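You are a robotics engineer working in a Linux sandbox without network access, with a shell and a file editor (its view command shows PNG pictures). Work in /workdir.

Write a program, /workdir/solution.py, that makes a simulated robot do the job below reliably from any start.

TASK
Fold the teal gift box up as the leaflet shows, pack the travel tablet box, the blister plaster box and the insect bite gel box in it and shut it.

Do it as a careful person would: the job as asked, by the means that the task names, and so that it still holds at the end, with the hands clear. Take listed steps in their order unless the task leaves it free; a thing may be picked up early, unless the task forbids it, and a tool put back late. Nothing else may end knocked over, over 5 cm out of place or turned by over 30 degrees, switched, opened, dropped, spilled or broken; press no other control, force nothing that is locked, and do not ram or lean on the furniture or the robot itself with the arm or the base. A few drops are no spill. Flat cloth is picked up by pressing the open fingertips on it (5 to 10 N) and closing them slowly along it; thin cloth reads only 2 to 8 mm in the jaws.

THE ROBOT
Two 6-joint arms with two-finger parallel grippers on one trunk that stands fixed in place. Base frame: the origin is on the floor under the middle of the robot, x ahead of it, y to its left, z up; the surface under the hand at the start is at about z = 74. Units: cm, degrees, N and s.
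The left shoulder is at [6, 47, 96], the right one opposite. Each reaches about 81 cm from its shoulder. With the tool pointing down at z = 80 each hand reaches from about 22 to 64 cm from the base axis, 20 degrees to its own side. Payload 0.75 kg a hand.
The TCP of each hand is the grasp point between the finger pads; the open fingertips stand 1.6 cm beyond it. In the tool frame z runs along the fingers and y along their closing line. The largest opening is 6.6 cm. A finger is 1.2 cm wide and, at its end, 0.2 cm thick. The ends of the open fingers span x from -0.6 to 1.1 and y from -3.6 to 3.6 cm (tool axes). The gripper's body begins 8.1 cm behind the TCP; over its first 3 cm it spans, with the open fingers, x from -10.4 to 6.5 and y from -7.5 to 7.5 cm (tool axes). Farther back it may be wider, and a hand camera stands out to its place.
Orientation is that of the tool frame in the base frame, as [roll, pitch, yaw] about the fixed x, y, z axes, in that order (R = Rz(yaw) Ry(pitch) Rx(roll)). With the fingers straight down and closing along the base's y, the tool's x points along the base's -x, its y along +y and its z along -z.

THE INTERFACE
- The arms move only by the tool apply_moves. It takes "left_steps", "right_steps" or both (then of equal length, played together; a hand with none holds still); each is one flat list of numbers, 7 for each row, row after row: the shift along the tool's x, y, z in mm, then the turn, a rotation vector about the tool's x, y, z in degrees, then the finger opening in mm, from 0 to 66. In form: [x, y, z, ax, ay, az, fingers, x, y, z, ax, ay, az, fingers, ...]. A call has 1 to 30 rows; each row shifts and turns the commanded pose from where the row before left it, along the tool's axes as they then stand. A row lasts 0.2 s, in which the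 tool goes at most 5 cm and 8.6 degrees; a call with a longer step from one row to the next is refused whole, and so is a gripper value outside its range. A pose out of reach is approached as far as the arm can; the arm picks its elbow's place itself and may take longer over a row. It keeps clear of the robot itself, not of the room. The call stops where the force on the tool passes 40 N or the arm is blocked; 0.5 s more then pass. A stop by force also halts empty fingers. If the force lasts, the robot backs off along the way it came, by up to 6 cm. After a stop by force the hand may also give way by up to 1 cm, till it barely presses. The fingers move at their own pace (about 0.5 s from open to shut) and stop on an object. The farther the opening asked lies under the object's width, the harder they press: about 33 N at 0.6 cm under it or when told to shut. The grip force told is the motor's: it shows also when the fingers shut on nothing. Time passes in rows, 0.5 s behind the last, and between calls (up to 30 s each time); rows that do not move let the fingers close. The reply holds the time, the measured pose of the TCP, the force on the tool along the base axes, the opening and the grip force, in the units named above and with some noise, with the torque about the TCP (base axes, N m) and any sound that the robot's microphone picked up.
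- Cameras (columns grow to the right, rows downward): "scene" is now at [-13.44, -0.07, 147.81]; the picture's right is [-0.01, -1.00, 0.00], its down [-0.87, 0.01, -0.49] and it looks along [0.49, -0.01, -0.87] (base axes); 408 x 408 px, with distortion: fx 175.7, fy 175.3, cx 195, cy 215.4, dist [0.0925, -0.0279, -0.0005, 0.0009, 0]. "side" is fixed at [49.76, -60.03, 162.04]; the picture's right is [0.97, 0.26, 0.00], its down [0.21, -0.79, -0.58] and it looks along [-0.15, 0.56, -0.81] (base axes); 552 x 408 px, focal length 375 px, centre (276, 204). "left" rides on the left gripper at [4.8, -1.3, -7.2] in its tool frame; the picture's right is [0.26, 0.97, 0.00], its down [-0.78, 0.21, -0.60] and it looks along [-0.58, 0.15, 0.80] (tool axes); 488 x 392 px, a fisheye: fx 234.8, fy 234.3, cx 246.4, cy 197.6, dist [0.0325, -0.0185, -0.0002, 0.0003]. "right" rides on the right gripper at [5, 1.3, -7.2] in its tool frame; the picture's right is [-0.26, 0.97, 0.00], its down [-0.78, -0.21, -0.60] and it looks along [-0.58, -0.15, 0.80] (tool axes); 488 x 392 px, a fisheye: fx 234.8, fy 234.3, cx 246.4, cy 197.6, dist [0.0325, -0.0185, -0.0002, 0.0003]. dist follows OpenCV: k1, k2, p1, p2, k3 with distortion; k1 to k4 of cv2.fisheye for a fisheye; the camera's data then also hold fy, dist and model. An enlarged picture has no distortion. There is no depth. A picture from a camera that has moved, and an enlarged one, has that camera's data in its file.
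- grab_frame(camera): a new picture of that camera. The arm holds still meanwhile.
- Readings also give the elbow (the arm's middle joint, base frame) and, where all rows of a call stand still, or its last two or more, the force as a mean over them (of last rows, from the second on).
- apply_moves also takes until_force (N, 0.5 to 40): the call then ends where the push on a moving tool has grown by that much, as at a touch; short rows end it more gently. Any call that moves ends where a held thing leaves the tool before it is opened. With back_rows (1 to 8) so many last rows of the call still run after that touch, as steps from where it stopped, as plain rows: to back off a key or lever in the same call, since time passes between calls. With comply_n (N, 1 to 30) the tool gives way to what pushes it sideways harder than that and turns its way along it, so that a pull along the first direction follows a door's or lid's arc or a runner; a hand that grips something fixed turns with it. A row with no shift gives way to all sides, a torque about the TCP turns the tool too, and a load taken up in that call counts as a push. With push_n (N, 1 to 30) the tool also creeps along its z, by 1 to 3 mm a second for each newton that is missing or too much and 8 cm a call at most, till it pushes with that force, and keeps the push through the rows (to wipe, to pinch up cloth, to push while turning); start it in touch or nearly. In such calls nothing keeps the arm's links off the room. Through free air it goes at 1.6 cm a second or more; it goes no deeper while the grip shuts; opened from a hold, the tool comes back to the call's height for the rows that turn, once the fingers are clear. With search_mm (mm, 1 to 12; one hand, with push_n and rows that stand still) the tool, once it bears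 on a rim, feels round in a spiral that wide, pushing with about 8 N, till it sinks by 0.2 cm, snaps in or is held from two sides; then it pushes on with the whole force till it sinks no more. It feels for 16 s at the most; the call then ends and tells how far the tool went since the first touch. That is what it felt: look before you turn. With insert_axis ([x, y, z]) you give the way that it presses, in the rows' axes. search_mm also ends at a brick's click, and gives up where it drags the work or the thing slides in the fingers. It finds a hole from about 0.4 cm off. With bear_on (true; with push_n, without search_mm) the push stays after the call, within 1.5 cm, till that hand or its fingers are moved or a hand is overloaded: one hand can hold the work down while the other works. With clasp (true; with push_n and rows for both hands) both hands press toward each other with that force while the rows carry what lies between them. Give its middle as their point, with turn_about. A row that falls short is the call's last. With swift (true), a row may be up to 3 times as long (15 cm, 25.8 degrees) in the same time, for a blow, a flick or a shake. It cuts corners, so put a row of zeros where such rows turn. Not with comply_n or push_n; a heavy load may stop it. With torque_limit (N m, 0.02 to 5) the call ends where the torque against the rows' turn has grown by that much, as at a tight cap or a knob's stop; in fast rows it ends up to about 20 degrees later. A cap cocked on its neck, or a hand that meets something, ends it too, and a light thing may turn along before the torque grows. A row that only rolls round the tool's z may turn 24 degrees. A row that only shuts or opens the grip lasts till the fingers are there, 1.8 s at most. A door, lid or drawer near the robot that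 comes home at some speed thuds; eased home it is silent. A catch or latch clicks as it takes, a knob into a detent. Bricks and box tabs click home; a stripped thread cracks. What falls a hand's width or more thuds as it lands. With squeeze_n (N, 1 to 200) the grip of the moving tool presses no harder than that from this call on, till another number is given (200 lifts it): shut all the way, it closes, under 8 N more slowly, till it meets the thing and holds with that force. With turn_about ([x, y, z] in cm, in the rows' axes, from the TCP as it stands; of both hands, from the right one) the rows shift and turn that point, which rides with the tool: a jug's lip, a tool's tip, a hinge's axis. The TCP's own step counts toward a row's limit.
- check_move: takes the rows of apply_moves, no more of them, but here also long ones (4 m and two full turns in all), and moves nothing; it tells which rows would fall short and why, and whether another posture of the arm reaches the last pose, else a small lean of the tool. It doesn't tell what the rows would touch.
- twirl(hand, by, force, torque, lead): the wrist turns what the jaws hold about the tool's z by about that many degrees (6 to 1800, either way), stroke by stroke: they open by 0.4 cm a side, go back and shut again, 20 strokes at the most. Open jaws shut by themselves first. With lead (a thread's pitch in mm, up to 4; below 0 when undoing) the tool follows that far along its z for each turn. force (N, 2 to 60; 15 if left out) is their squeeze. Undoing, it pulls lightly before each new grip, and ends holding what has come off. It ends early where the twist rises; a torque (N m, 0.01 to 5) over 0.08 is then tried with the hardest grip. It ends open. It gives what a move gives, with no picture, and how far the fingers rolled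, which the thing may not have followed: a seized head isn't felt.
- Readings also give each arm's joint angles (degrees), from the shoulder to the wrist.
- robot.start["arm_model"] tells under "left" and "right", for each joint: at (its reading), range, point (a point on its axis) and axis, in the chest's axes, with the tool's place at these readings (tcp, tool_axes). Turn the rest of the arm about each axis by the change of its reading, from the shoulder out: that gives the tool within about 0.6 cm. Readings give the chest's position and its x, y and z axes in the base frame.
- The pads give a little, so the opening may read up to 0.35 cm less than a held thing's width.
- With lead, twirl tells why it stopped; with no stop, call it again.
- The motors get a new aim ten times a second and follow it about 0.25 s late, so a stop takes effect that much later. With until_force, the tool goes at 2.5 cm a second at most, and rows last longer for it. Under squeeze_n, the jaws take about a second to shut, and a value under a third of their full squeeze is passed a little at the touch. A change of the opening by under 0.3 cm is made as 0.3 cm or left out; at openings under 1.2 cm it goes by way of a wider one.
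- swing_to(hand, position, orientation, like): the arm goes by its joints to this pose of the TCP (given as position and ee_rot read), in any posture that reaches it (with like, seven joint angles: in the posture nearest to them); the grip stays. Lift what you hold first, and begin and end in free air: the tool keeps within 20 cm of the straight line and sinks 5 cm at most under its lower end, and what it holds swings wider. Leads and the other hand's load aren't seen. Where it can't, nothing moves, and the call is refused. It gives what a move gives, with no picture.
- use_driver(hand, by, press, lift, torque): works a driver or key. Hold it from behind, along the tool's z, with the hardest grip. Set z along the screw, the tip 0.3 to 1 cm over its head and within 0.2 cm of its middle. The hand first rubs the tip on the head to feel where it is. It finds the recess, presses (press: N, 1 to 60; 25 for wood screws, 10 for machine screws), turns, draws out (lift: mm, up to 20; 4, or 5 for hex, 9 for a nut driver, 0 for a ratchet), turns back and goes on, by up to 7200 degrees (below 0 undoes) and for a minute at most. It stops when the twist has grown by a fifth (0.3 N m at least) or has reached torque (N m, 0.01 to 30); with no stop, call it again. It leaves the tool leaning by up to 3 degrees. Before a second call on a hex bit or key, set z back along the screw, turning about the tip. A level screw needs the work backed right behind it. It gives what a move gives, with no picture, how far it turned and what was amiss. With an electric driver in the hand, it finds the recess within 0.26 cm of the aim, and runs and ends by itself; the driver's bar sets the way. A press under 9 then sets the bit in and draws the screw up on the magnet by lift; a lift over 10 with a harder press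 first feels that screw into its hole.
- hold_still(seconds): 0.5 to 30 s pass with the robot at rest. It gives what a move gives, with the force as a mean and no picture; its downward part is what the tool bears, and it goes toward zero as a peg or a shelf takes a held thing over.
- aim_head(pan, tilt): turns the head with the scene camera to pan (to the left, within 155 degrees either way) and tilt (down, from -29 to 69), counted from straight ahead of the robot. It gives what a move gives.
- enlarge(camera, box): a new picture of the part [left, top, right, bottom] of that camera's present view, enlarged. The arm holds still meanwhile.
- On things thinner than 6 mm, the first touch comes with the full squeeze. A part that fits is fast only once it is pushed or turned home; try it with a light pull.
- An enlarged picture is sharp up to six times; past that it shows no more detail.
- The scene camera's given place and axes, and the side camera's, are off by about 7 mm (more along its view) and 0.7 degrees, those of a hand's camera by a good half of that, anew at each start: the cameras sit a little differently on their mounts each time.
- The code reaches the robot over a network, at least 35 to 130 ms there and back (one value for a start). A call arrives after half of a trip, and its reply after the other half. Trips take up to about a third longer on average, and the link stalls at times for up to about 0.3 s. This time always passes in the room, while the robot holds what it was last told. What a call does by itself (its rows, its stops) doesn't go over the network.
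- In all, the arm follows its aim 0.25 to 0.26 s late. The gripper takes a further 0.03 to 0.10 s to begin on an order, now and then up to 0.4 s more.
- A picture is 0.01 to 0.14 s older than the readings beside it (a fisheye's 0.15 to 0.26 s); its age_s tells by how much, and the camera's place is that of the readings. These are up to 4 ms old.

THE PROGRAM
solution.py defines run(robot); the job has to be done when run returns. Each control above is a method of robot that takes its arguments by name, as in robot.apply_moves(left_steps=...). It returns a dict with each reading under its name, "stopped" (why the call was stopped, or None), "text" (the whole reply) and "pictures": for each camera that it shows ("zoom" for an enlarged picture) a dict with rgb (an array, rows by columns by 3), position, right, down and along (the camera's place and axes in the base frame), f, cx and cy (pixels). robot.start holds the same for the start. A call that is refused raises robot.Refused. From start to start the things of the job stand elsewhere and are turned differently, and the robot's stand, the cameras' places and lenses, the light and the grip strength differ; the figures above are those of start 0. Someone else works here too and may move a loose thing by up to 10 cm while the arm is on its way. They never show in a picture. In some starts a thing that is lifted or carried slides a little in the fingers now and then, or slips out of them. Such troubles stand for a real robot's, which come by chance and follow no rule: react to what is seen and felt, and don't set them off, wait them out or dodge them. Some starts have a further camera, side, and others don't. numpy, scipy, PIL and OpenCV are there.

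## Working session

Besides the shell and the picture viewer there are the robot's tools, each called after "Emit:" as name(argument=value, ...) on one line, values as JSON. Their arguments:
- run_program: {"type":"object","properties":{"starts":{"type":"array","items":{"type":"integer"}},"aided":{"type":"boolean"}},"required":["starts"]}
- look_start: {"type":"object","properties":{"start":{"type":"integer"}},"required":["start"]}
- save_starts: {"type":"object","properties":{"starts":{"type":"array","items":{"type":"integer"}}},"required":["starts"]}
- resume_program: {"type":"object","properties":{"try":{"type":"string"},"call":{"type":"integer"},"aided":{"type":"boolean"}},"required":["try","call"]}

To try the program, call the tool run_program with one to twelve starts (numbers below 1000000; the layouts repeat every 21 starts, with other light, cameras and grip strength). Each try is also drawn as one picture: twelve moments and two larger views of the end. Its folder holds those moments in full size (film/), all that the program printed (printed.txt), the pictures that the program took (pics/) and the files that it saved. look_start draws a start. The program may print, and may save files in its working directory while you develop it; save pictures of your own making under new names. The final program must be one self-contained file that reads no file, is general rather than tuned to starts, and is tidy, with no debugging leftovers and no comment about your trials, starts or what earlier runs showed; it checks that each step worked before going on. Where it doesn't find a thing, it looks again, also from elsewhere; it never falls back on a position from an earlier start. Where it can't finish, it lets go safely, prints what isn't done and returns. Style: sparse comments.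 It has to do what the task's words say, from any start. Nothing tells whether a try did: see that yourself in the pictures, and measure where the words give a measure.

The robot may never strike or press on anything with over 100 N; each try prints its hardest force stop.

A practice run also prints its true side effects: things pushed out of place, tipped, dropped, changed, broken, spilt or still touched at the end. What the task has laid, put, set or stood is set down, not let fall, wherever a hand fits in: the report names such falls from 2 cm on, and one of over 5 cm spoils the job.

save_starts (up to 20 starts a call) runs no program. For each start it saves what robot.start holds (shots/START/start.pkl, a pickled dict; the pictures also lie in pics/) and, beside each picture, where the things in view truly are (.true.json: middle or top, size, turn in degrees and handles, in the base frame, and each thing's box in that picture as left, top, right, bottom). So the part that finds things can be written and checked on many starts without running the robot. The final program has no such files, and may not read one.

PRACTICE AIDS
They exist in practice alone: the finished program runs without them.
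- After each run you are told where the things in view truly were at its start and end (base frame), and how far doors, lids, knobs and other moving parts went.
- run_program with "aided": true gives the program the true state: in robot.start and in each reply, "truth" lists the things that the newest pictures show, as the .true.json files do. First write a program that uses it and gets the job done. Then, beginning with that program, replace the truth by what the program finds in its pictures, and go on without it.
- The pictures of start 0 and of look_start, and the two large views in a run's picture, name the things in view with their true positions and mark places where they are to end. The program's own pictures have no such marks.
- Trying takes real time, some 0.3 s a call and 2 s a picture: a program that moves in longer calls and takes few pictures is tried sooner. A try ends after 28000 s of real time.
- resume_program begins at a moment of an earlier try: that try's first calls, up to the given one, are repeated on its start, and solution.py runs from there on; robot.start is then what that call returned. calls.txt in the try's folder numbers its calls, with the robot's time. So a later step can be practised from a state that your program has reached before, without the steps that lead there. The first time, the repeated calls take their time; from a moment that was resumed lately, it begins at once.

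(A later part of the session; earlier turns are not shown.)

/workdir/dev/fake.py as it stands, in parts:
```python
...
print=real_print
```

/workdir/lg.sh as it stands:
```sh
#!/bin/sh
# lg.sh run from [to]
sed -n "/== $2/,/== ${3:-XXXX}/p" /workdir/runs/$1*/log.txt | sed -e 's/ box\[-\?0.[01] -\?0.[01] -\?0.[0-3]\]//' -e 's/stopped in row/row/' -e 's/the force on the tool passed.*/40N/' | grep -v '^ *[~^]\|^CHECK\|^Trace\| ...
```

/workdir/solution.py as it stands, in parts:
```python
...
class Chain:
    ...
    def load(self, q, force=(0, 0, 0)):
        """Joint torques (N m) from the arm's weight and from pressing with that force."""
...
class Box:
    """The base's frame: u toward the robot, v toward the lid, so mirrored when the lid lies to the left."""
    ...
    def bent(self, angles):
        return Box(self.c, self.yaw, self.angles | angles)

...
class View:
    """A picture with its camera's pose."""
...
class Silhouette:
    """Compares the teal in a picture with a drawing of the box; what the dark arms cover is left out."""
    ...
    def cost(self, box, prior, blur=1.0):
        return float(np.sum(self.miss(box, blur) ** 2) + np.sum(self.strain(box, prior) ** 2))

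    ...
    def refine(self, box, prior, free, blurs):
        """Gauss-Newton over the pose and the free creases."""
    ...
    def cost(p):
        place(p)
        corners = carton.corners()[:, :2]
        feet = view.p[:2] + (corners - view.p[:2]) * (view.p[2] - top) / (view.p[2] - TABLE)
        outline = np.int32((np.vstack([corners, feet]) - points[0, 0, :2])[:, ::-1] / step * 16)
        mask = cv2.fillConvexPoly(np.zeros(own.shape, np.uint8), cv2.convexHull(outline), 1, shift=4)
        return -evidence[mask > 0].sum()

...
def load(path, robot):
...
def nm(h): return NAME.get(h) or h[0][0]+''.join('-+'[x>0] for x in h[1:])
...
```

Emit:
run_program(starts=[0,4,10,11], aided=true)

```text
start 0: the program ran to its end; ended at 1161 s after 556 calls; force stops 0; side effects: none; picture: runs/071_start0/film.png
truly, at the start (base frame, cm): teal gift box middle [38.7, 1.0, 74.1], turned 152.0 degrees; travel tablet box middle [56.6, 23.7, 74.9], turned -24.0 degrees; teal gift box inside top [38.7, 0.9, 74.3], turned 152.0 degrees; blister plaster box middle [52.3, 39.0, 74.8], turned 78.0 degrees; insect bite gel box middle [39.5, -39.9, 75.0], turned -15.0 degrees; teal gift box back wall middle [34.1, -7.9, 74.1], turned to -0.0 degrees (shut 90.0, open 0.0); teal gift box lid middle [29.6, -16.3, 74.1], turned to -0.0 degrees (shut 90.0, open 0.0); teal gift box left back ear middle [43.9, -13.0, 74.1], turned to 0.0 degrees (shut 90.0, open 0.0); teal gift box right front ear middle [33.7, 15.2, 74.1], turned to -0.0 degrees (shut 90.0, open 0.0); teal gift box right back ear middle [24.3, -2.7, 74.1], turned to 0.0 degrees (shut 90.0, open 0.0); teal gift box left lid wing middle [38.3, -21.3, 74.1], turned to 0.0 degrees (shut 90.0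, open 0.0); teal gift box right lid wing middle [20.6, -11.9, 74.1], turned to 0.0 degrees (shut 90.0, open 0.0); teal gift box left side middle [48.5, -4.1, 74.1], turned to 0.0 degrees (shut 90.0, open 0.0); teal gift box inner wall middle [46.0, 14.8, 74.1], turned to -0.0 degrees (shut 90.0, open 0.0); teal gift box right side middle [28.9, 6.2, 74.1], turned to 0.0 degrees (shut 90.0, open 0.0); teal gift box wall top middle [44.7, 12.4, 74.1], turned to -0.0 degrees (shut 90.0, open 0.0)
truly, at the end (base frame, cm): teal gift box middle [41.4, 3.8, 74.1], turned 176.0 degrees; travel tablet box middle [36.9, 3.7, 75.2], turned -95.0 degrees; teal gift box inside top [41.3, 3.6, 74.3], turned 176.0 degrees; blister plaster box middle [46.3, 3.1, 75.1], turned -94.0 degrees; insect bite gel box middle [41.4, 3.4, 75.3], turned 86.0 degrees; teal gift box wall top middle [41.8, 11.1, 79.0], turned to 89.8 degrees (shut 90.0, open 0.0); teal gift box right front ear middle [36.1, 11.5, 76.6], turned to 89.6 degrees (shut 90.0, open 0.0); teal gift box front wall middle [41.8, 11.5, 76.6], turned to 89.5 degrees (shut 90.0, open 0.0); teal gift box inner wall middle [41.8, 10.8, 76.6], turned to 90.7 degrees (shut 90.0, open 0.0); teal gift box lid flap middle [41.8, 10.4, 76.3], turned to 83.0 degrees (shut 90.0, open 0.0); teal gift box left front ear middle [47.6, 10.8, 76.6], turned to 89.6 degrees (shut 90.0, open 0.0); teal gift box right side middle [32.7, 4.4, 76.6], turned to 89.7 degrees (shut 90.0, open 0.0); camomile tea box middle [42.5, -84.5, 84.0], turned -90.0 degrees; teal gift box lid middle [41.3, 3.1, 78.6], turned to 95.1 degrees (shut 90.0, open 0.0); teal gift box right lid wing middle [33.3, 3.8, 76.8], turned to 93.6 degrees (shut 90.0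, open 0.0); teal gift box back wall middle [40.9, -3.9, 76.6], turned to 87.6 degrees (shut 90.0, open 0.0)
truly, parts that move: teal gift box back wall turns from 90 (shut) to 0 (open) degrees: -0 at the start, -0 to 90.5 on the way, 87.6 at the end; teal gift box lid turns from 90 (shut) to 0 (open) degrees: -0 at the start, -9.6 to 95.1 on the way, 95.1 at the end; teal gift box left back ear turns from 90 (shut) to 0 (open) degrees: 0 at the start, -28.1 to 160.4 on the way, 89.7 at the end; teal gift box right front ear turns from 90 (shut) to 0 (open) degrees: -0 at the start, -21.4 to 172 on the way, 89.6 at the end; teal gift box right back ear turns from 90 (shut) to 0 (open) degrees: 0 at the start, -21.3 to 165.2 on the way, 89.8 at the end; teal gift box left lid wing turns from 90 (shut) to 0 (open) degrees: 0 at the start, 0 to 172 on the way, 94.1 at the end; teal gift box right lid wing turns from 90 (shut) to 0 (open) degrees: 0 at the start, 0 to 172 on the way, 93.6 at the end; teal gift box left side turns from 90 (shut) to 0 (open) degrees: 0 at the start, 0 to 146.9 on the way, 89.7 at the end
{'FW': 90, 'WT': 82, 'IW': 98, 'BW': 90, 'LID': 90, 'FL': 64, 's-': 90, 'e--': 95, 'e-+': 86, 'w-': 97, 's+': 90, 'e+-': 95, 'e++': 88, 'w+': 97, 'T': 0} calls 556

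start 4: the program ran to its end; ended at 1140 s after 563 calls; force stops 0; side effects: none; picture: runs/071_start4/film.png
truly, at the start (base frame, cm): teal gift box middle [48.9, 2.4, 74.1], turned 177.0 degrees; travel tablet box middle [44.0, 29.1, 74.9], turned 67.0 degrees; teal gift box inside top [48.9, 2.3, 74.3], turned 177.0 degrees; blister plaster box middle [67.9, 20.1, 74.8], turned 62.0 degrees; insect bite gel box middle [49.2, -40.9, 75.0], turned -48.0 degrees; teal gift box right lid wing middle [38.0, -17.0, 74.1], turned to 0.0 degrees (shut 90.0, open 0.0); teal gift box right back ear middle [37.5, -7.1, 74.1], turned to 0.0 degrees (shut 90.0, open 0.0); teal gift box lid middle [48.0, -17.2, 74.1], turned to 0.0 degrees (shut 90.0, open 0.0); teal gift box back wall middle [48.5, -7.6, 74.1], turned to -0.0 degrees (shut 90.0, open 0.0); teal gift box right side middle [37.9, 3.0, 74.1], turned to 0.0 degrees (shut 90.0, open 0.0); teal gift box right front ear middle [38.4, 13.2, 74.1], turned to -0.0 degrees (shut 90.0, open 0.0); teal gift box lid flap middle [47.6, -26.3, 74.1], turned to 0.0 degrees (shut 90.0, open 0.0); teal gift box left lid wing middle [58.1, -17.9, 74.1], turned to 0.0 degrees (shut 90.0, open 0.0); teal gift box left back ear middle [59.5, -8.1, 74.1], turned to 0.0 degrees (shut 90.0, open 0.0); teal gift box front wall middle [49.4, 12.5, 74.1], turned to -0.0 degrees (shut 90.0, open 0.0); teal gift box wall top middle [49.5, 15.2, 74.1], turned to -0.0 degrees (shut 90.0, open 0.0)
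truly, at the end (base frame, cm): teal gift box middle [43.6, 4.1, 74.1], turned 180.0 degrees; travel tablet box middle [38.7, 3.6, 75.2], turned 87.0 degrees; teal gift box inside top [43.6, 3.9, 74.3], turned 180.0 degrees; blister plaster box middle [48.4, 3.7, 75.1], turned -91.0 degrees; insect bite gel box middle [43.5, 3.3, 75.3], turned 89.0 degrees; teal gift box wall top middle [43.7, 11.4, 78.9], turned to 93.6 degrees (shut 90.0, open 0.0); teal gift box right front ear middle [37.9, 11.5, 76.6], turned to 89.6 degrees (shut 90.0, open 0.0); teal gift box front wall middle [43.7, 11.8, 76.6], turned to 89.5 degrees (shut 90.0, open 0.0); teal gift box inner wall middle [43.7, 11.1, 76.5], turned to 86.9 degrees (shut 90.0, open 0.0); teal gift box lid flap middle [43.6, 10.7, 76.3], turned to 83.0 degrees (shut 90.0, open 0.0); teal gift box left front ear middle [49.4, 11.4, 76.6], turned to 89.6 degrees (shut 90.0, open 0.0); teal gift box right side middle [34.9, 4.2, 76.6], turned to 89.7 degrees (shut 90.0, open 0.0); teal gift box lid middle [43.6, 3.4, 78.6], turned to 95.1 degrees (shut 90.0, open 0.0); teal gift box right lid wing middle [35.5, 3.7, 76.8], turned to 93.6 degrees (shut 90.0, open 0.0); teal gift box right back ear middle [37.6, -3.2, 76.6], turned to 89.7 degrees (shut 90.0, open 0.0)
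truly, parts that move: teal gift box right lid wing turns from 90 (shut) to 0 (open) degrees: 0 at the start, 0 to 172 on the way, 93.6 at the end; teal gift box right back ear turns from 90 (shut) to 0 (open) degrees: 0 at the start, -39.2 to 164.4 on the way, 89.7 at the end; teal gift box lid turns from 90 (shut) to 0 (open) degrees: 0 at the start, -7 to 95.1 on the way, 95.1 at the end; teal gift box back wall turns from 90 (shut) to 0 (open) degrees: -0 at the start, -0 to 90.6 on the way, 87.6 at the end; teal gift box right side turns from 90 (shut) to 0 (open) degrees: 0 at the start, -0.2 to 149.7 on the way, 89.7 at the end; teal gift box right front ear turns from 90 (shut) to 0 (open) degrees: -0 at the start, -39.2 to 172 on the way, 89.6 at the end; teal gift box lid flap turns from 90 (shut) to 0 (open) degrees: 0 at the start, -24.4 to 103.5 on the way, 83 at the end; teal gift box left lid wing turns from 90 (shut) to 0 (open) degrees: 0 at the start, -0.6 to 172 on the way, 93.7 at the end
{'FW': 90, 'WT': 82, 'IW': 98, 'BW': 89, 'LID': 96, 'FL': 60, 's-': 90, 'e--': 86, 'e-+': 92, 'w-': 97, 's+': 90, 'e+-': 94, 'e++': 87, 'w+': 97, 'T': 0} calls 563

start 10: the program ran to its end; ended at 892 s after 430 calls; force stops 5, the hardest at 40 N; side effects: none; picture: runs/071_start10/film.png
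truly, at the start (base frame, cm): teal gift box middle [48.0, -17.0, 74.1], turned -4.0 degrees; travel tablet box middle [30.6, 6.5, 74.9], turned -72.0 degrees; teal gift box inside top [48.0, -16.9, 74.3], turned -4.0 degrees; blister plaster box middle [54.8, 25.5, 74.8], turned -36.0 degrees; insect bite gel box middle [42.1, -48.4, 75.0], turned -82.0 degrees; teal gift box inner wall middle [47.0, -32.5, 74.1], turned to 0.0 degrees (shut 90.0, open 0.0); teal gift box wall top middle [47.2, -29.8, 74.1], turned to -0.0 degrees (shut 90.0, open 0.0); teal gift box front wall middle [47.3, -27.1, 74.1], turned to -0.0 degrees (shut 90.0, open 0.0); teal gift box left front ear middle [36.3, -26.5, 74.1], turned to -0.0 degrees (shut 90.0, open 0.0); teal gift box right front ear middle [58.4, -28.0, 74.1], turned to -0.0 degrees (shut 90.0, open 0.0); teal gift box left side middle [37.0, -16.3, 74.1], turned to 0.0 degrees (shut 90.0, open 0.0); teal gift box right side middle [59.1, -17.8, 74.1], turned to 0.0 degrees (shut 90.0, open 0.0); teal gift box left lid wing middle [39.3, 3.5, 74.1], turned to 0.0 degrees (shut 90.0, open 0.0); teal gift box left back ear middle [37.7, -6.3, 74.1], turned to 0.0 degrees (shut 90.0, open 0.0); teal gift box back wall middle [48.7, -7.0, 74.1], turned to -0.0 degrees (shut 90.0, open 0.0); teal gift box lid middle [49.3, 2.5, 74.1], turned to 0.0 degrees (shut 90.0, open 0.0)
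truly, at the end (base frame, cm): teal gift box middle [43.1, -19.7, 74.2], turned 1.0 degrees; travel tablet box middle [50.7, 43.8, 74.9], turned -1.0 degrees; teal gift box inside top [43.1, -19.5, 74.3], turned 1.0 degrees; blister plaster box middle [64.2, 35.7, 74.8], turned 1.0 degrees; insect bite gel box middle [42.1, -48.4, 75.0], turned -82.0 degrees; teal gift box inner wall middle [43.3, -30.5, 80.1], turned to 54.7 degrees (shut 90.0, open 0.0); teal gift box wall top middle [43.3, -31.1, 77.6], turned to 14.8 degrees (shut 90.0, open 0.0); teal gift box front wall middle [43.3, -29.1, 75.7], turned to 41.3 degrees (shut 90.0, open 0.0); teal gift box left front ear middle [36.9, -26.5, 77.1], turned to 100.4 degrees (shut 90.0, open 0.0); teal gift box right front ear middle [49.1, -27.1, 76.7], turned to 85.5 degrees (shut 90.0, open 0.0); teal gift box left side middle [34.0, -19.8, 76.5], turned to 78.9 degrees (shut 90.0, open 0.0); teal gift box right side middle [51.9, -19.5, 76.6], turned to 87.8 degrees (shut 90.0, open 0.0); teal gift box left back ear middle [36.5, -12.3, 77.0], turned to 86.6 degrees (shut 90.0, open 0.0); teal gift box right back ear middle [49.0, -12.2, 76.6], turned to 89.2 degrees (shut 90.0, open 0.0); teal gift box back wall middle [43.0, -9.6, 74.1], turned to -0.0 degrees (shut 90.0, open 0.0); teal gift box lid flap middle [42.7, 9.1, 74.2], turned to 0.0 degrees (shut 90.0, open 0.0)
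truly, parts that move: teal gift box inner wall turns from 90 (shut) to 0 (open) degrees: 0 at the start, -0.1 to 120.2 on the way, 54.7 at the end; teal gift box wall top turns from 90 (shut) to 0 (open) degrees: -0 at the start, -0 to 70.7 on the way, 14.8 at the end; teal gift box front wall turns from 90 (shut) to 0 (open) degrees: -0 at the start, -0.1 to 91 on the way, 41.3 at the end; teal gift box left front ear turns from 90 (shut) to 0 (open) degrees: -0 at the start, -21.1 to 172 on the way, 100.4 at the end; teal gift box right front ear turns from 90 (shut) to 0 (open) degrees: -0 at the start, -46.9 to 166 on the way, 85.5 at the end; teal gift box left side turns from 90 (shut) to 0 (open) degrees: 0 at the start, 0 to 144 on the way, 78.9 at the end; teal gift box right side turns from 90 (shut) to 0 (open) degrees: 0 at the start, 0 to 151.9 on the way, 87.8 at the end; teal gift box left lid wing turns from 90 (shut) to 0 (open) degrees: 0 at the start, 0 to 0.1 on the way, 0 at the end
fold_front <run_path>.Failed: rolling the front wall into its slots
{'FW': 35, 'WT': 64, 'IW': 110, 'BW': 0, 'LID': 0, 'FL': 0, 's-': 89, 'e--': 85, 'e-+': 90, 'w-': 0, 's+': 79, 'e+-': 102, 'e++': 86, 'w+': 0, 'T': 0} calls 430

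start 11: the program ran to its end; ended at 1134 s after 535 calls; force stops 0; side effects: none; picture: runs/071_start11/film.png
truly, at the start (base frame, cm): teal gift box middle [44.7, 2.2, 74.1], turned 150.0 degrees; travel tablet box middle [41.5, 29.5, 74.9], turned -120.0 degrees; teal gift box inside top [44.6, 2.1, 74.3], turned 150.0 degrees; blister plaster box middle [56.2, 25.4, 74.8], turned 54.0 degrees; insect bite gel box middle [48.9, -33.2, 75.0], turned 56.0 degrees; teal gift box right front ear middle [40.2, 16.6, 74.1], turned to -0.0 degrees (shut 90.0, open 0.0); teal gift box right side middle [35.1, 7.7, 74.1], turned to 0.0 degrees (shut 90.0, open 0.0); teal gift box right lid wing middle [26.0, -10.1, 74.1], turned to 0.0 degrees (shut 90.0, open 0.0); teal gift box right back ear middle [30.1, -1.0, 74.1], turned to 0.0 degrees (shut 90.0, open 0.0); teal gift box lid middle [34.9, -14.8, 74.1], turned to -0.0 degrees (shut 90.0, open 0.0); teal gift box back wall middle [39.7, -6.5, 74.1], turned to -0.0 degrees (shut 90.0, open 0.0); teal gift box front wall middle [49.7, 11.0, 74.1], turned to -0.0 degrees (shut 90.0, open 0.0); teal gift box lid flap middle [30.4, -22.7, 74.1], turned to 0.0 degrees (shut 90.0, open 0.0); teal gift box wall top middle [51.0, 13.3, 74.1], turned to -0.0 degrees (shut 90.0, open 0.0); teal gift box inner wall middle [52.4, 15.7, 74.1], turned to -0.0 degrees (shut 90.0, open 0.0); teal gift box left lid wing middle [43.4, -20.1, 74.1], turned to 0.0 degrees (shut 90.0, open 0.0)
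truly, at the end (base frame, cm): teal gift box middle [41.9, 3.3, 74.1], turned 178.0 degrees; travel tablet box middle [37.1, 2.9, 75.2], turned 87.0 degrees; teal gift box inside top [41.9, 3.1, 74.3], turned 178.0 degrees; blister plaster box middle [46.4, 2.7, 75.1], turned -92.0 degrees; insect bite gel box middle [41.8, 3.3, 75.3], turned 88.0 degrees; teal gift box wall top middle [42.2, 10.6, 78.9], turned to 92.8 degrees (shut 90.0, open 0.0); teal gift box right front ear middle [36.5, 10.8, 76.6], turned to 89.6 degrees (shut 90.0, open 0.0); teal gift box front wall middle [42.2, 11.0, 76.6], turned to 89.5 degrees (shut 90.0, open 0.0); teal gift box inner wall middle [42.2, 10.3, 76.6], turned to 87.7 degrees (shut 90.0, open 0.0); teal gift box lid flap middle [42.2, 9.9, 76.3], turned to 83.0 degrees (shut 90.0, open 0.0); teal gift box left front ear middle [47.9, 10.4, 76.6], turned to 89.6 degrees (shut 90.0, open 0.0); teal gift box back wall middle [41.7, -4.5, 76.6], turned to 87.6 degrees (shut 90.0, open 0.0); teal gift box right back ear middle [35.7, -3.8, 76.6], turned to 89.7 degrees (shut 90.0, open 0.0)
truly, parts that move: teal gift box right front ear turns from 90 (shut) to 0 (open) degrees: -0 at the start, -28.9 to 172 on the way, 89.6 at the end; teal gift box right side turns from 90 (shut) to 0 (open) degrees: 0 at the start, 0 to 147.2 on the way, 89.7 at the end; teal gift box right lid wing turns from 90 (shut) to 0 (open) degrees: 0 at the start, 0 to 172 on the way, 93.9 at the end; teal gift box right back ear turns from 90 (shut) to 0 (open) degrees: 0 at the start, -28.8 to 165.7 on the way, 89.7 at the end; teal gift box lid turns from 90 (shut) to 0 (open) degrees: -0 at the start, -7.2 to 95.1 on the way, 95 at the end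; teal gift box back wall turns from 90 (shut) to 0 (open) degrees: -0 at the start, -0 to 90.5 on the way, 87.6 at the end; teal gift box front wall turns from 90 (shut) to 0 (open) degrees: -0 at the start, -0.1 to 90.6 on the way, 89.5 at the end; teal gift box lid flap turns from 90 (shut) to 0 (open) degrees: 0 at the start, -24.9 to 104.1 on the way, 83 at the end
{'FW': 90, 'WT': 82, 'IW': 98, 'BW': 88, 'LID': 99, 'FL': 55, 's-': 90, 'e--': 92, 'e-+': 88, 'w-': 97, 's+': 90, 'e+-': 94, 'e++': 90, 'w+': 97, 'T': 0} calls 535
```

```bash
cd /workdir; ./lg.sh 071_start10 fold_sides
```

```text
== fold_sides
look7  ERR[-0.3 0.2 -0.3] 
close     (-1.34,0.40)(4.73,0.21) w=5.94 g=7 F=[ 23 -12   4]
prised   RS=12 box[0.1 0.3 1.0] (-0.25,0.40)(4.58,1.14) w=4.75 g=8 F=[21 -9  6]
prised   RS=20 box[0.2 0.3 1.2] (-0.25,0.44)(4.37,1.89) w=4.7 g=8 F=[20 -6  6]
prised   RS=25 box[0.2 0.3 1.2] (-0.25,0.42)(4.22,2.19) w=4.67 g=7 F=[21 -8  4]
prised   RS=29 box[0.2 0.3 1.2] (-0.25,0.44)(4.04,2.53) w=4.64 g=7 F=[18 -4  6]
look8  mv[0.4 0.2 1.7] 
feel 0.09 RS=8
pushed   RS=136 rbe=-3 rfe=-3 box[-0.1 0.3 0.8] (-8.78,3.32)(-2.61,2.85) w=6.05 g=3 F=[21 -8 -3]
bear 149 RS=152 rbe=-47 rfe=-47 box[-0.1 0.3 0.8] (-9.18,2.27)(-3.08,1.97) w=5.97 g=0 F=[ 4  2 17]
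look9 e--=-24 e-+=-26 ERR[-0.3 0.2 -0.3] mv[0.2 0.1 1.2] 
look10  ERR[-0.3 0.1 -0.2] mv[-0.6 -0.1 -3.7] 
close    RS=87 rbe=-26 rfe=-26 box[-0.3 0.1 -0.2] (-1.13,0.33)(4.89,0.15) w=5.89 g=10 F=[-14   9  16]
prised   LS=12 box[-0.3 0.1 -0.2] (-0.19,0.36)(4.75,1.13) w=4.86 g=12 F=[-18  10  17]
prised   LS=22 box[-0.3 0.1 -0.2] (-0.21,0.39)(4.47,1.89) w=4.78 g=10 F=[-17   8  15]
prised   LS=36 box[-0.3 0.1 -0.2] (-0.05,0.39)(3.93,2.89) w=4.56 g=8 F=[-20  12  17]
prised   LS=42 box[-0.3 0.1 -0.4] (0.07,0.41)(3.62,3.28) w=4.43 g=6 F=[-18  10  17]
look11  ERR[-0.3 0.1 -0.4] 
feel 0.42 LS=15 box[-0.3 0.1 -0.5]
pushed   LS=133 box[-0.3 0.1 -0.4] (-8.43,3.39)(-2.23,2.91) w=6.08 g=2 F=[-13   6   4]
bear 146 LS=144 lbe=-21 lfe=-21 box[-0.3 0.1 -0.4] (-8.52,2.41)(-2.34,2.09) w=6.05 g=0 F=[-7  5 18]
look12 s+=84 e+-=-7 e++=-6 
== fold_ears
ear      LS=84 RS=79 lbe=-7 lfe=-7 rbe=167 F=[-15   8   3] e=[ 0.19  0.   -0.02]
look13 s-=79 e-+=90 
ear      LS=67 lbe=163 rbe=90 F=[10 -9 -6] e=[-0.14 -0.13  0.07]
look14 s+=67 e++=88 
look17  mv[-0.3 0.6 1.0] 
ear      RS=71 lbe=87 rfe=166 F=[-18 -13   3] e=[0.1  0.09 0.21]
look18 s-=71 e--=89 
ear      LS=60 lfe=172 rfe=90 F=[12  9 -7] e=[-0.23 -0.06  0.02]
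look19 e+-=-3/94 
ear       F=[12 10 -7] e=[-0.34  0.03 -0.01]
look20 e+-=-3/99 
ear      LS=61 F=[12 10 -7] e=[-0.35 -0.15 -0.01]
look21 e+-=100 
== fold_front
close    LS=67 lfe=101 (-1.13,0.21)(4.55,0.01) w=5.54 g=9 F=[ -8 -11  14]
prised   IW=10 WT=2 (-0.12,0.24)(4.44,0.98) w=4.48 g=12 F=[-14 -20  15]
prised   IW=14 WT=7 (-0.15,0.26)(4.25,1.68) w=4.48 g=11 F=[-14 -21  15]
prised   IW=34 WT=9 (0.05,0.36)(3.42,3.16) w=4.24 g=10 F=[-18 -26  15]
prised   IW=40 WT=10 box[-0.3 0.2 -0.0] (0.07,0.44)(2.99,3.59) w=4.16 g=7 F=[-20 -29  13]
nudge    IW=15 RS=92 WT=-0 (-4.46,2.82)(0.25,3.49) w=4.62 g=2 F=[20 13 -8]
nudge    LS=92 RS=88 lfe=93 (-4.61,3.08)(0.10,3.77) w=4.62 g=2 F=[-15 -12   5]
feel 0.36 LS=84
raised   FW=91 IW=39 LS=85 WT=60 lfe=100 rfe=98 (-2.22,5.13)(0.47,3.08) w=3.24 g=2 F=[-10 -10  12]
eased    FW=60 IW=20 LS=84 WT=32 rfe=90 (1.64,7.48)(6.62,3.54) w=6.21 g=0 F=[12  8 -8]
tuck     FW=87 IW=38 LS=90 WT=67 lfe=112 (-2.59,4.89)(0.29,3.11) w=3.24 g=6 F=[-8 -8 14]
tuck 119 LS=92 WT=71 (-2.59,4.66)(0.28,3.16) w=3.1 g=6 F=[-14 -14  17]
tuck 128  (-2.63,4.67)(0.25,3.38) w=3.02 g=11 F=[-17 -15  19]
tuck 139 FW=91 IW=48 WT=64 lfe=110 rfe=96 (-3.24,4.28)(0.08,3.52) w=3.27 g=8 F=[-14 -14  19]
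STOP row 12 (right hand): 40N
look22 FW=57/52 WT=12/39 IW=48/26 s-=87 s+=84 
feel 0.78 FW=61 IW=26 LS=84 WT=40 lfe=98 rfe=90
raised   FW=82 IW=44 LS=92 WT=67 lfe=111 (-2.12,4.87)(0.61,2.82) w=3.27 g=4 F=[-10  -9  11]
eased    FW=53 IW=27 LS=84 WT=41 lfe=101 (1.58,7.24)(6.60,3.31) w=6.24 g=0 F=[11  7 -8]
tuck     FW=86 IW=44 LS=92 WT=66 lfe=113 (-2.45,4.74)(0.39,2.97) w=3.21 g=4 F=[-13 -12  14]
tuck 119 FW=87 (-2.59,4.67)(0.31,3.16) w=3.13 g=7 F=[-15 -13  16]
tuck 128 FW=88 IW=47 WT=63 (-2.65,4.66)(0.23,3.36) w=3.02 g=11 F=[-17 -16  20]
STOP row 12 (right hand): 40N
look23 FW=57/52 WT=14/39 IW=45/26 
feel 0.74 FW=61 IW=26 LS=84 WT=40 lfe=101 rfe=90
raised   FW=79 IW=45 LS=92 RS=88 WT=68 lfe=112 rfe=93 (-2.01,4.87)(0.69,2.84) w=3.24 g=5 F=[-13 -11  13]
eased    FW=53 IW=27 LS=84 WT=40 lfe=101 rfe=90 (1.71,7.04)(6.68,3.18) w=6.16 g=0 F=[12  7 -7]
tuck     FW=85 IW=44 LS=92 WT=67 lfe=112 (-2.46,4.71)(0.39,2.96) w=3.21 g=4 F=[-10 -11  17]
tuck 119 FW=87 IW=45 WT=65 (-2.58,4.63)(0.30,3.13) w=3.1 g=8 F=[-15 -13  16]
tuck 128 FW=88 IW=48 WT=62 (-2.68,4.60)(0.23,3.30) w=3.05 g=10 F=[-17 -15  19]
STOP row 10 (right hand): 40N
look24 FW=58/52 WT=13/39 IW=46/26 
feel 1.04 FW=62 IW=26 LS=84 WT=40 lfe=101 rfe=90
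raised   FW=77 IW=45 LS=92 RS=89 WT=68 lfe=112 rfe=95 (-1.95,4.85)(0.82,2.77) w=3.32 g=5 F=[-12 -12  13]
eased    FW=53 IW=26 LS=84 RS=88 WT=40 lfe=101 rfe=90 (1.82,6.95)(6.82,3.09) w=6.18 g=0 F=[13  7 -9]
tuck     FW=83 IW=45 LS=92 WT=67 lfe=110 (-2.36,4.69)(0.54,2.89) w=3.27 g=7 F=[-13 -14  18]
tuck 119 FW=86 IW=50 WT=62 (-2.55,4.59)(0.38,3.07) w=3.16 g=12 F=[-17 -13  18]
tuck 128 FW=87 IW=56 WT=58 (-2.65,4.52)(0.29,3.21) w=3.08 g=14 F=[-18 -16  19]
tuck 139 FW=91 IW=58 WT=56 rfe=101 box[-0.3 0.1 -0.2] (-3.07,4.27)(0.06,3.55) w=3.08 g=5 F=[-22 -21  25]
STOP row 3 (right hand): 40N
look25 FW=57/52 WT=24/39 IW=43/31 
feel 1.07 FW=63 IW=31 LS=84 WT=41 lfe=101 rfe=90
raised   FW=78 IW=50 LS=92 WT=64 lfe=112 (-1.94,4.88)(0.77,2.81) w=3.27 g=3 F=[-13 -12  12]
eased    FW=52 IW=31 LS=84 WT=39 lfe=101 (1.82,7.12)(6.86,3.21) w=6.24 g=0 F=[ 8  5 -6]
tuck     FW=87 IW=64 LS=92 WT=50 lfe=112 (-2.33,4.72)(0.28,3.12) w=2.92 g=26 F=[-3 -6 16]
tuck 119 FW=89 IW=62 WT=56 lfe=107 (-2.72,4.34)(0.21,2.81) w=3.16 g=9 F=[-9 -8 13]
tuck 128 FW=90 IW=63 WT=55 (-2.78,4.26)(0.13,2.95) w=3.05 g=10 F=[-14 -11  16]
tuck 139 FW=91 IW=65 lfe=106 rfe=99 (-3.02,3.99)(0.09,3.29) w=3.05 g=6 F=[-18 -16  19]
STOP row 12 (right hand): 40N
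look26 WT=34/39 
tuck 119 FW=56 IW=120 LS=91 RS=92 WT=1 lfe=154 rfe=152 box[-0.4 0.3 0.8] (-2.02,4.16)(1.74,2.26) w=4.08 g=30 F=[18  6  2]
tuck 128 FW=58 LS=92 lfe=161 rfe=157 box[-0.4 0.3 0.6] (-2.16,4.00)(1.71,2.30) w=4.08 g=31 F=[ -8 -10   9]
tuck 139 FW=64 IW=113 RS=91 WT=6 lfe=163 rfe=138 box[-0.4 0.3 0.6] (-2.55,3.33)(1.65,2.41) w=4.16 g=33 F=[-12 -17  12]
tuck 150 FW=70 IW=104 RS=88 WT=11 lfe=165 rfe=90 box[-0.4 0.3 0.6] (-2.70,2.50)(1.63,2.55) w=4.19 g=33 F=[-16 -22  14]
seat      box[-0.4 0.3 0.6] (-2.71,2.47)(1.62,2.56) w=4.19 g=33 F=[-12 -18  12]
seat     FW=65 LS=84 WT=13 lfe=147 box[-0.4 0.3 0.6] (-2.43,2.62)(1.90,2.38) w=4.19 g=33 F=[14 12  2]
seat     FW=58 LS=79 WT=14 lfe=132 box[-0.4 0.3 0.6] (-2.04,2.76)(2.24,2.12) w=4.19 g=33 F=[14 12  1]
seat     FW=66 LS=89 lfe=157 box[-0.4 0.3 0.6] (-2.42,2.47)(1.91,2.38) w=4.19 g=33 F=[ -8 -11  13]
seat     FW=66 IW=99 LS=92 WT=19 lfe=163 box[-0.4 0.3 0.6] (-2.12,1.96)(2.16,2.42) w=4.16 g=33 F=[ -8 -15  16]
seat     FW=66 IW=93 WT=26 box[-0.4 0.3 0.6] (-1.68,1.48)(2.41,2.38) w=4.05 g=30 F=[-10 -18  16]
ridge    BW=-1 FW=52 IW=92 LS=79 RS=89 WT=29 lfe=125 rfe=86 box[-0.7 0.1 -0.3] tilt 1 F=[-8 24  7] e=[-4.12  4.91  0.64]
ridge    BW=-0 FW=50 lfe=123 box[-0.7 0.1 -0.4] F=[-2 14  6] e=[-3.86  4.79  0.43]
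ridge     box[-0.7 0.1 -0.3] F=[6 5 4] e=[-3.77  4.71  0.3 ]
look27 FW=54/41 WT=34/15 IW=41/55 e--=91/86 mv[-0.3 -17.5 -3.9] 
look28 FW=33/41 WT=64/15 IW=100/55 e--=87 s+=79 
look29 WT=64/15 IW=99/55 
STOP a pose is out of reach of the left arm IW=55 RS=88 WT=15 rfe=86
look30 FW=34/41 WT=66/15 IW=101/55 mv[0.1 0.6 0.5] 
look31 WT=65/15 IW=105/55 
STOP a pose is out of reach of the left arm 
look32 FW=35/41 WT=64/15 IW=110/55 
  File "solution.py", line 1083, in run_from
  File "solution.py", line 1878, in fold_front
  File "solution.py", line 1731, in until
<run_path>.Failed: rolling the front wall into its slots
```

```bash
cd /workdir && for s in 0 4 11; do echo "#### $s"; ./lg.sh 071_start$s/ fold_front fold_back | cut -c1-130; done; ./lg.sh 071_start4/ shut
```

```text
#### 0
#### 4
#### 11sed: can't read /workdir/runs/071_start0/*/log.txt: No such file or directory
sed: can't read /workdir/runs/071_start4/*/log.txt: No such file or directory
sed: can't read /workdir/runs/071_start11/*/log.txt: No such file or directory
sed: can't read /workdir/runs/071_start4/*/log.txt: No such file or directory
```

```bash
cd /workdir && sed -i 's#/workdir/runs/$1\*/log.txt#/workdir/runs/$1/log.txt#' lg.sh; for s in 0 4 10 11; do ls -l --time-style=full-iso runs/071_start$s/{look01.pkl,setup.pkl,fold_ears.pkl,log.txt} | awk '{print $7,$9}' | tr '\n' ' '; echo; done; nproc; for s in 0 4 11; do echo "#### $s"; ./lg.sh 071_start$s fold_front fold_back | grep -v prised | cut -c1-130; done; ./lg.sh 071_start4 shut
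```

```text
09:36:05.838707292 runs/071_start0/fold_ears.pkl 10:01:24.406639095 runs/071_start0/log.txt 09:15:33.685769529 runs/071_start0/look01.pkl 09:17:03.426758596 runs/071_start0/setup.pkl 
09:34:26.105600210 runs/071_start4/fold_ears.pkl 09:58:30.702646896 runs/071_start4/log.txt 09:15:32.719307574 runs/071_start4/look01.pkl 09:17:04.910758530 runs/071_start4/setup.pkl 
09:33:40.392296671 runs/071_start10/fold_ears.pkl 09:51:19.710666251 runs/071_start10/log.txt 09:15:32.182762694 runs/071_start10/look01.pkl 09:17:02.236197870 runs/071_start10/setup.pkl 
09:33:51.161435889 runs/071_start11/fold_ears.pkl 09:59:05.370645339 runs/071_start11/log.txt 09:15:35.103222149 runs/071_start11/look01.pkl 09:17:07.478758414 runs/071_start11/setup.pkl 
2
#### 0
== fold_front
close    RS=67 rfe=94 (-1.35,0.23)(4.63,0.03) w=5.84 g=9 F=[-12  14  13]
nudge    LS=92 (-4.56,2.79)(0.20,3.47) w=4.67 g=2 F=[ 20 -13  -7]
nudge    LS=86 RS=92 (-4.53,3.06)(0.19,3.73) w=4.62 g=2 F=[-14  11   4]
feel 0.12 RS=84
raised   FW=91 IW=35 RS=85 WT=62 lfe=97 rfe=97 (-2.28,5.15)(0.39,3.11) w=3.22 g=2 F=[-12  10  12]
eased    FW=60 IW=18 RS=84 WT=34 lfe=93 rfe=94 (1.52,7.49)(6.47,3.60) w=6.16 g=0 F=[11 -8 -7]
tuck     FW=87 IW=33 LS=89 RS=91 WT=80 rfe=98 (-2.46,4.48)(0.31,2.80) w=3.1 g=3 F=[-4  3 10]
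tuck 119 LS=89 WT=93 lfe=89 rfe=92 (-2.39,3.91)(0.45,2.45) w=3.06 g=1 F=[-11   8   8]
tuck 128 IW=39 (-2.41,3.57)(0.30,2.40) w=2.81 g=2 F=[-10   7   9]
tuck 139 IW=51 (-2.60,2.58)(0.28,1.98) w=2.81 g=2 F=[-12  10   7]
tuck 150 IW=58 (-2.63,1.72)(0.33,1.77) w=2.83 g=2 F=[-13  15   7]
seat     FW=90 IW=63 LS=90 RS=90 WT=95 (-2.05,1.67)(0.23,1.74) w=2.14 g=33 F=[-13  14   5]
seat     FW=89 IW=93 LS=88 RS=88 WT=76 rfe=90 (-1.36,1.85)(0.23,1.76) w=1.45 g=25 F=[ 11 -12   0]
seat     FW=90 IW=108 WT=72 (-0.89,1.86)(0.18,1.71) w=0.94 g=33 F=[  8 -10  -4]
seat     IW=100 WT=80 (-0.79,1.74)(0.18,1.74) w=0.83 g=33 F=[-13  14  10] heard: click, click
seat      (-0.79,1.65)(0.27,1.78) w=0.92 g=32 F=[-11  14  15]
look22 IW=95/99 s-=90 e--=95/90 s+=90 e+-=95/90 
== fold_back
#### 4
== fold_front
close    RS=70 rfe=93 (-1.62,0.21)(4.57,0.02) w=6.06 g=10 F=[ 3  4 14]
nudge    IW=11 LS=92 WT=0 (-4.30,2.67)(0.36,3.33) w=4.56 g=1 F=[16 -8 -8]
nudge    LS=87 RS=92 box[0.1 -0.1 1.0] (-4.60,3.05)(0.07,3.71) w=4.58 g=2 F=[-16  11   5]
feel -0.03 RS=88 box[0.1 -0.1 1.0]
raised   FW=90 IW=44 LS=87 WT=51 lfe=91 box[0.1 -0.1 1.0] (-2.56,5.29)(0.19,3.18) w=3.33 g=3 F=[-8  7 10]
eased    FW=61 IW=24 WT=29 lfe=86 box[0.1 -0.1 1.0] (1.44,7.58)(6.41,3.63) w=6.21 g=0 F=[12 -7 -6]
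tuck     FW=90 IW=37 LS=88 RS=88 WT=84 lfe=93 box[0.1 -0.1 1.0] (-2.28,4.25)(0.58,2.52) w=3.2 g=2 F=[-9  6  9]
tuck 119 LS=90 RS=90 WT=93 lfe=92 rfe=92 box[0.1 -0.1 1.0] (-2.23,3.83)(0.53,2.43) w=2.96 g=1 F=[-7  7  8]
tuck 128 FW=88 IW=39 WT=97 lfe=90 rfe=90 box[0.1 -0.1 1.0] (-2.34,3.44)(0.51,2.22) w=2.96 g=2 F=[-9  7  8]
tuck 139 IW=44 WT=97 box[0.1 -0.1 1.0] (-2.74,2.51)(0.28,1.90) w=2.94 g=2 F=[-10   8   6]
tuck 150 IW=53 box[0.1 -0.1 1.0] (-2.78,1.65)(0.27,1.70) w=2.91 g=1 F=[-10  11   5]
seat     FW=90 IW=61 (-2.15,1.62)(0.18,1.70) w=2.19 g=24 F=[-14  14   4]
seat     FW=89 IW=84 WT=82 (-1.63,1.77)(0.17,1.68) w=1.66 g=16 F=[ 10 -10   0]
seat     FW=90 IW=105 WT=70 (-1.13,1.85)(0.15,1.68) w=1.15 g=24 F=[ 11 -12  -1]
seat     IW=106 RS=88 (-1.09,1.74)(0.14,1.74) w=1.09 g=22 F=[-12  11  10]
seat     FW=90 IW=101 WT=80 (-0.89,1.57)(0.19,1.70) w=0.94 g=19 F=[-12  12  13] heard: click, click
look21 s-=91 s+=88 e+-=94/90 
== fold_back
#### 11
== fold_front
close    RS=69 rfe=94 (-1.66,0.18)(4.54,-0.03) w=6.06 g=11 F=[-11  14  15]
nudge    IW=12 LS=92 WT=0 (-4.21,2.95)(0.36,3.61) w=4.48 g=2 F=[ 18 -10  -7]
nudge    LS=88 RS=92 rfe=90 (-4.52,2.85)(0.06,3.49) w=4.48 g=2 F=[-13  11   4]
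feel 0.36 RS=86
raised   FW=91 IW=33 RS=86 WT=70 lfe=92 rfe=96 (-2.24,4.91)(0.49,2.84) w=3.29 g=3 F=[-7  8 11]
eased    FW=57 IW=17 RS=86 WT=37 lfe=91 rfe=94 (1.77,7.37)(6.79,3.44) w=6.23 g=0 F=[11 -7 -8]
tuck     FW=83 IW=32 LS=90 RS=92 WT=85 rfe=96 (-2.39,4.31)(0.42,2.61) w=3.14 g=3 F=[-8  5 12]
tuck 119 FW=86 IW=54 RS=89 WT=83 lfe=89 rfe=89 (-2.29,3.54)(0.58,2.11) w=3.06 g=2 F=[-10   6   6]
tuck 128 FW=87 WT=88 (-2.27,3.25)(0.45,2.09) w=2.81 g=2 F=[-10   6   6]
tuck 139 FW=88 IW=52 WT=94 (-2.59,2.44)(0.28,1.83) w=2.79 g=1 F=[-11   8   5]
tuck 150 IW=54 WT=97 (-2.66,1.59)(0.27,1.61) w=2.79 g=1 F=[-11  10   6]
seat     IW=63 WT=96 (-2.07,1.56)(0.20,1.63) w=2.13 g=27 F=[-13  14   4]
seat     IW=100 RS=89 WT=72 box[-0.2 0.3 -0.2] (-1.24,1.71)(0.15,1.63) w=1.25 g=22 F=[ 11 -14  -4]
seat     IW=106 WT=74 (-0.99,1.69)(0.10,1.53) w=0.97 g=27 F=[ 13 -18  -6]
seat     IW=100 WT=81 (-0.83,1.56)(0.15,1.56) w=0.84 g=27 F=[-11  12   9] heard: click, click
seat     IW=99 WT=82 (-0.84,1.48)(0.21,1.60) w=0.91 g=27 F=[-11  13  14]
look20 s-=90 s+=89 
== fold_back
== shut
look37 e+-=94/90 
up       LID=8 F=[-13 -12  -2] e=[ 0.04 -0.06  0.2 ]
lowered  BW=91 LID=55 rbe=90 (-3.74,7.48)(0.23,4.03) w=5.12 g=0 F=[-7 -8  6]
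first    LID=62 (-4.71,10.53)(0.47,11.28) w=5.1 g=0 F=[ 2 -3  5]
f26 60 0.11 FL=53 LID=67 (-4.69,9.61)(0.22,9.19) w=4.78 g=0 F=[ 13 -14  -3]
f24 80 0.14 BW=89 FL=70 LID=72 (-4.37,9.01)(-0.20,7.67) w=4.24 g=1 F=[ 11 -11  -4]
f22 95 -0.16 FL=92 LID=73 (-4.41,8.92)(-1.02,7.05) w=3.73 g=1 F=[10 -7 -4]
f20 103 -0.20 BW=87 FL=99 LID=74 (-4.37,9.03)(-1.45,6.91) w=3.47 g=1 F=[1 0 6]
f18 103 -0.27 FL=101 LID=76 (-4.30,8.85)(-1.46,6.63) w=3.47 g=1 F=[3 1 6]
f13.5 103 -0.18 FL=100 LID=80 (-3.93,8.02)(-1.28,5.58) w=3.46 g=1 F=[1 1 4]
open     BW=86 FL=92 LID=82 lbe=89 box[-0.1 -0.4 0.0] (-3.67,7.58)(1.30,6.35) w=4.98 g=0 F=[-9  9  3]
down     BW=88 FL=85 LID=95 lbe=90 lw=94 rbe=90 box[0.1 -0.4 0.4] (-3.43,4.50)(1.56,3.33) w=4.99 g=0 F=[1 0 6]
look38 BW=89 LID=95 FL=58/85 e+-=94/90 mv[0.2 -0.4 0.1] 
look39 FL=59/85 e+-=94/90 
rim      FL=83 IW=87 LS=90 RS=90 WT=94 rw=94 (-2.54,4.99)(-0.67,4.98) w=1.73 g=0 F=[ 3 -4 19]
look40 WT=82/94 IW=98/87 FL=60/83 e+-=94/90 
```

```bash
cd /workdir; cat dev/fake.py; cat > dev/t9.py <<'E'
import sys,pickle,glob,time; sys.path.insert(0,'/workdir')
from solution import *
from builtins import print
class T: pass
def get(f):
    d=pickle.load(open(f,'rb')); v=View(d['pic']); v.p,v.R=d['p'],d['R']; t=T(); t.colour=d['colour']
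    return d,Silhouette(v,t)
if __name__=='__main__':
  for run,ns in (('071_start10',(12,13,17,18,19,20)),('071_start0',(13,14,15,18,19,20))):
    for n in ns:
        d,pic=get(f'/workdir/runs/{run}/look{n:02d}.pkl'); got=Box(*d['got']); o=''
        for ear in [('ear',s,e) for e in (1,-1) for s in (-1,1)]:
            c=[]
            for a in (-8,90):
                b=got.bent({ear:a}); b=pic.refine(b,b,[ear,('side',ear[1])],(2,1,1)); c.append(pic.cost(b,b))
            o+=f' {nm(ear)} true {d["true"].get(ear,999):.0f} flat-folded {c[0]-c[1]:.0f} |'
        print(run,n,o)
E
python3 dev/t9.py
```

```text
import sys,pickle
sys.path.insert(0,'/workdir')
from solution import *
class R: 
    start=pickle.load(open('/workdir/shots/0/start.pkl','rb')); Refused=Exception
def wrench(ch,q,t):
    p, _, axes, P = ch.links(q); J = np.hstack([np.cross(axes, p - P) / 100, axes]); return np.linalg.solve(J.T @ J + 1e-4 * np.eye(6), J.T @ t)
print=real_print
071_start10 12  e-+ true -26 flat-folded -454 | e++ true -7 flat-folded -96 | e-- true -26 flat-folded -7 | e+- true -7 flat-folded -113 |
071_start10 13  e-+ true 90 flat-folded 613 | e++ true -7 flat-folded -99 | e-- true -26 flat-folded -36 | e+- true -7 flat-folded -100 |
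071_start10 17  e-+ true 90 flat-folded 6 | e++ true 87 flat-folded 84 | e-- true -26 flat-folded -584 | e+- true 999 flat-folded -141 |
071_start10 18  e-+ true 90 flat-folded 9 | e++ true 87 flat-folded 82 | e-- true 90 flat-folded 706 | e+- true 999 flat-folded -130 |
071_start10 19  e-+ true 90 flat-folded 16 | e++ true 87 flat-folded 76 | e-- true 90 flat-folded 735 | e+- true 94 flat-folded 60 |
071_start10 20  e-+ true 90 flat-folded 19 | e++ true 87 flat-folded 68 | e-- true 90 flat-folded 701 | e+- true 99 flat-folded 68 |
071_start0 13  e-+ true -12 flat-folded -614 | e++ true 0 flat-folded -761 | e-- true -12 flat-folded 0 | e+- true 0 flat-folded -904 |
071_start0 14  e-+ true -12 flat-folded -600 | e++ true -7 flat-folded -93 | e-- true -12 flat-folded 0 | e+- true -7 flat-folded -133 |
071_start0 15  e-+ true 86 flat-folded 546 | e++ true -7 flat-folded -94 | e-- true -11 flat-folded -22 | e+- true -7 flat-folded -131 |
071_start0 18  e-+ true 86 flat-folded -10 | e++ true 89 flat-folded 80 | e-- true -11 flat-folded -748 | e+- true -7 flat-folded -140 |
071_start0 19  e-+ true 86 flat-folded 21 | e++ true 89 flat-folded 75 | e-- true -11 flat-folded -671 | e+- true -7 flat-folded -151 |
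071_start0 20  e-+ true 86 flat-folded 39 | e++ true 89 flat-folded 76 | e-- true 93 flat-folded 647 | e+- true -7 flat-folded -154 |
```

```bash
cd /workdir && for s in 0 4 11; do echo "#### $s"; ./lg.sh 071_start$s setup fold_front | grep -v '^prised\|^close\|^picked\|^put' | sed 's/ F=.*//; s/ (.*//' | cut -c1-110; done
```

```text
#### 0
== setup
look1  ERR[-1.4 -0.9 0.1] mv[-0.3 -0.6 2.2] fault 0.012
look2  ERR[-1.5 -0.9 0.1] fault 0.013
look3  ERR[-1.5 -1.0 -0.0] fault 0.009
err0 [-0.09  0.12  0.  ] -0.12621349182666108
cal [ 1.75 -0.01  0.  ] 0.17 [6, 6] [11, 12] [-0.43 -0.12  1.58] [ 0.25 -0.51 -0.21] edge 25.0
== make_room
== centre_blank
look6  mv[-0.7 0.0 -1.3] 
== fold_sides
look7 e--=-8/0 
look8 s-=1 e--=-8/0 mv[0.4 0.1 -1.0] 
look9 s-=1 e--=-8/0 mv[0.5 0.2 -1.3] 
look10 e--=-5/0 mv[0.4 0.2 -1.5] 
feel 0.20 LS=10
pushed   LS=136 lbe=-2 lfe=-2 box[0.1 0.1 -1.3]
bear 146 LS=147 lbe=-28 lfe=-28 box[0.1 0.1 -1.5]
look11 e--=-6/-12 e-+=-12 mv[0.2 0.1 -1.3] 
look12 e--=-6/-12 mv[-0.8 -0.5 3.0] 
look13 e--=-6/-12 
feel 0.44 RS=16
pushed   RS=134
bear 143 RS=144 rbe=-21 rfe=-21
look14 e--=-6/-12 s+=84 e+-=-6 e++=-6 
== fold_ears
ear      LS=70 RS=84 lbe=160 rbe=-7 rfe=-7
look15 s-=70 e--=-6/-11 e-+=86 
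ear      RS=68 lbe=86 rbe=165
look16 e--=-6/-11 s+=68 e++=90 
look17 e--=-11 
look19  mv[-0.1 0.6 -0.5] 
ear      LS=69 lfe=172 rbe=89
look20 e--=94 
ear      RS=64 lfe=93 rfe=172
look21 e+-=95 
== fold_front
#### 4
== setup
look1  ERR[0.1 -0.3 -0.8] mv[-0.5 -0.2 -1.8] 
look2  ERR[0.1 -0.3 -0.9] 
look3  ERR[0.1 -0.3 -0.8] 
err0 [0.37 0.13 0.  ] -0.37576881197585976
cal [-0.41  0.16  0.  ] -0.59 [6, 6] [12, 12] [-1.13  0.42 -0.78] [ 0.1  -0.52 -0.35] edge 34.5
== make_room
== centre_blank
look5  mv[0.4 0.1 1.0] 
look6  mv[-0.2 1.3 -2.6] 
== fold_sides
look8 e++=10/0 mv[0.5 0.2 -1.3] 
feel 0.05 LS=9
pushed   LS=136 lbe=-2 lfe=-2 box[0.2 0.2 -1.8]
bear 160 LS=158 lbe=-66 lfe=-68 box[0.2 0.2 -1.8]
look9 e--=0/-33 e-+=-32 e++=6/0 mv[0.2 0.2 -1.8] 
look10 e--=0/-33 e++=6/0 mv[-0.6 -0.2 4.1] 
look11 e--=0/-33 
feel 0.85 RS=14 box[-0.4 -0.1 0.7]
pushed   RS=122 box[-1.0 -0.3 2.7]
bear 156 RS=141 rbe=-13 rfe=-13 box[-1.0 -0.3 2.7]
look12 e--=-0/-32 s+=80 e++=-1 mv[-1.0 -0.3 2.9] 
feel 1.28 RS=93 rbe=-1 rfe=-1
pushed   RS=135
bear 149 RS=150 rbe=-39 rfe=-39
look13 e--=-0/-32 s+=86 e+-=-19 e++=-17 
== fold_ears
ear      LS=81 RS=87 lbe=172 rbe=-18 rfe=-18
look14 s-=82 e--=-0/-32 e-+=92 
ear      RS=74 lbe=92 rbe=164
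look15 e--=-1/-32 s+=73 e++=89 
look16 e--=-33 
look18  mv[-0.2 0.4 -1.2] 
ear      LS=68 lfe=160 rbe=88
look19 s-=70 e--=86 
ear      LS=69 RS=66 lfe=86 rfe=172
look20 e+-=94 
== fold_front
#### 11
== setup
look1  ERR[2.2 -0.2 -0.4] 
look2  ERR[2.2 -0.2 -0.5] 
look3  ERR[2.2 -0.2 -0.6] 
err0 [0.45 0.06 0.  ] -0.2884798480059203
cal [-2.3  1.2  0. ] -0.32 [6, 6] [12, 12] [-1.25  0.55 -0.08] [0.38 0.57 0.07] edge 29.5
== make_room
== centre_blank
look6  mv[-0.4 0.0 -1.8] 
== fold_sides
look7 e--=-8/0 
look8 e--=-6/0 mv[0.7 0.3 -2.6] 
feel 0.03 LS=9
pushed   LS=136 lbe=-3 lfe=-3 box[0.1 0.1 -1.3]
bear 147 LS=150 lbe=-40 lfe=-40 box[0.1 0.1 -1.3]
look9 e--=-12/-20 e-+=-21 mv[0.1 0.1 -1.2] 
look10 e--=-12/-20 
feel 0.55 RS=17
pushed   RS=131
bear 150 RS=147 rbe=-29 rfe=-29
look11 e--=-16/-20 s+=85 e+-=-11 e++=-10 
== fold_ears
ear      LS=77 RS=85 lbe=164 rbe=-12 rfe=-12
look12 s-=78 e-+=88 
ear      RS=69 lbe=88 rbe=166
look13 s+=69 e++=90 
look14 e--=-20 
look16  mv[-0.3 0.6 -1.0] 
look17  mv[0.5 -0.3 3.2] 
ear      LS=72 lfe=168 rbe=89
look18 s-=73 e--=91 
ear      RS=64 lfe=91 rfe=172
look19 e+-=94 
== fold_front
```

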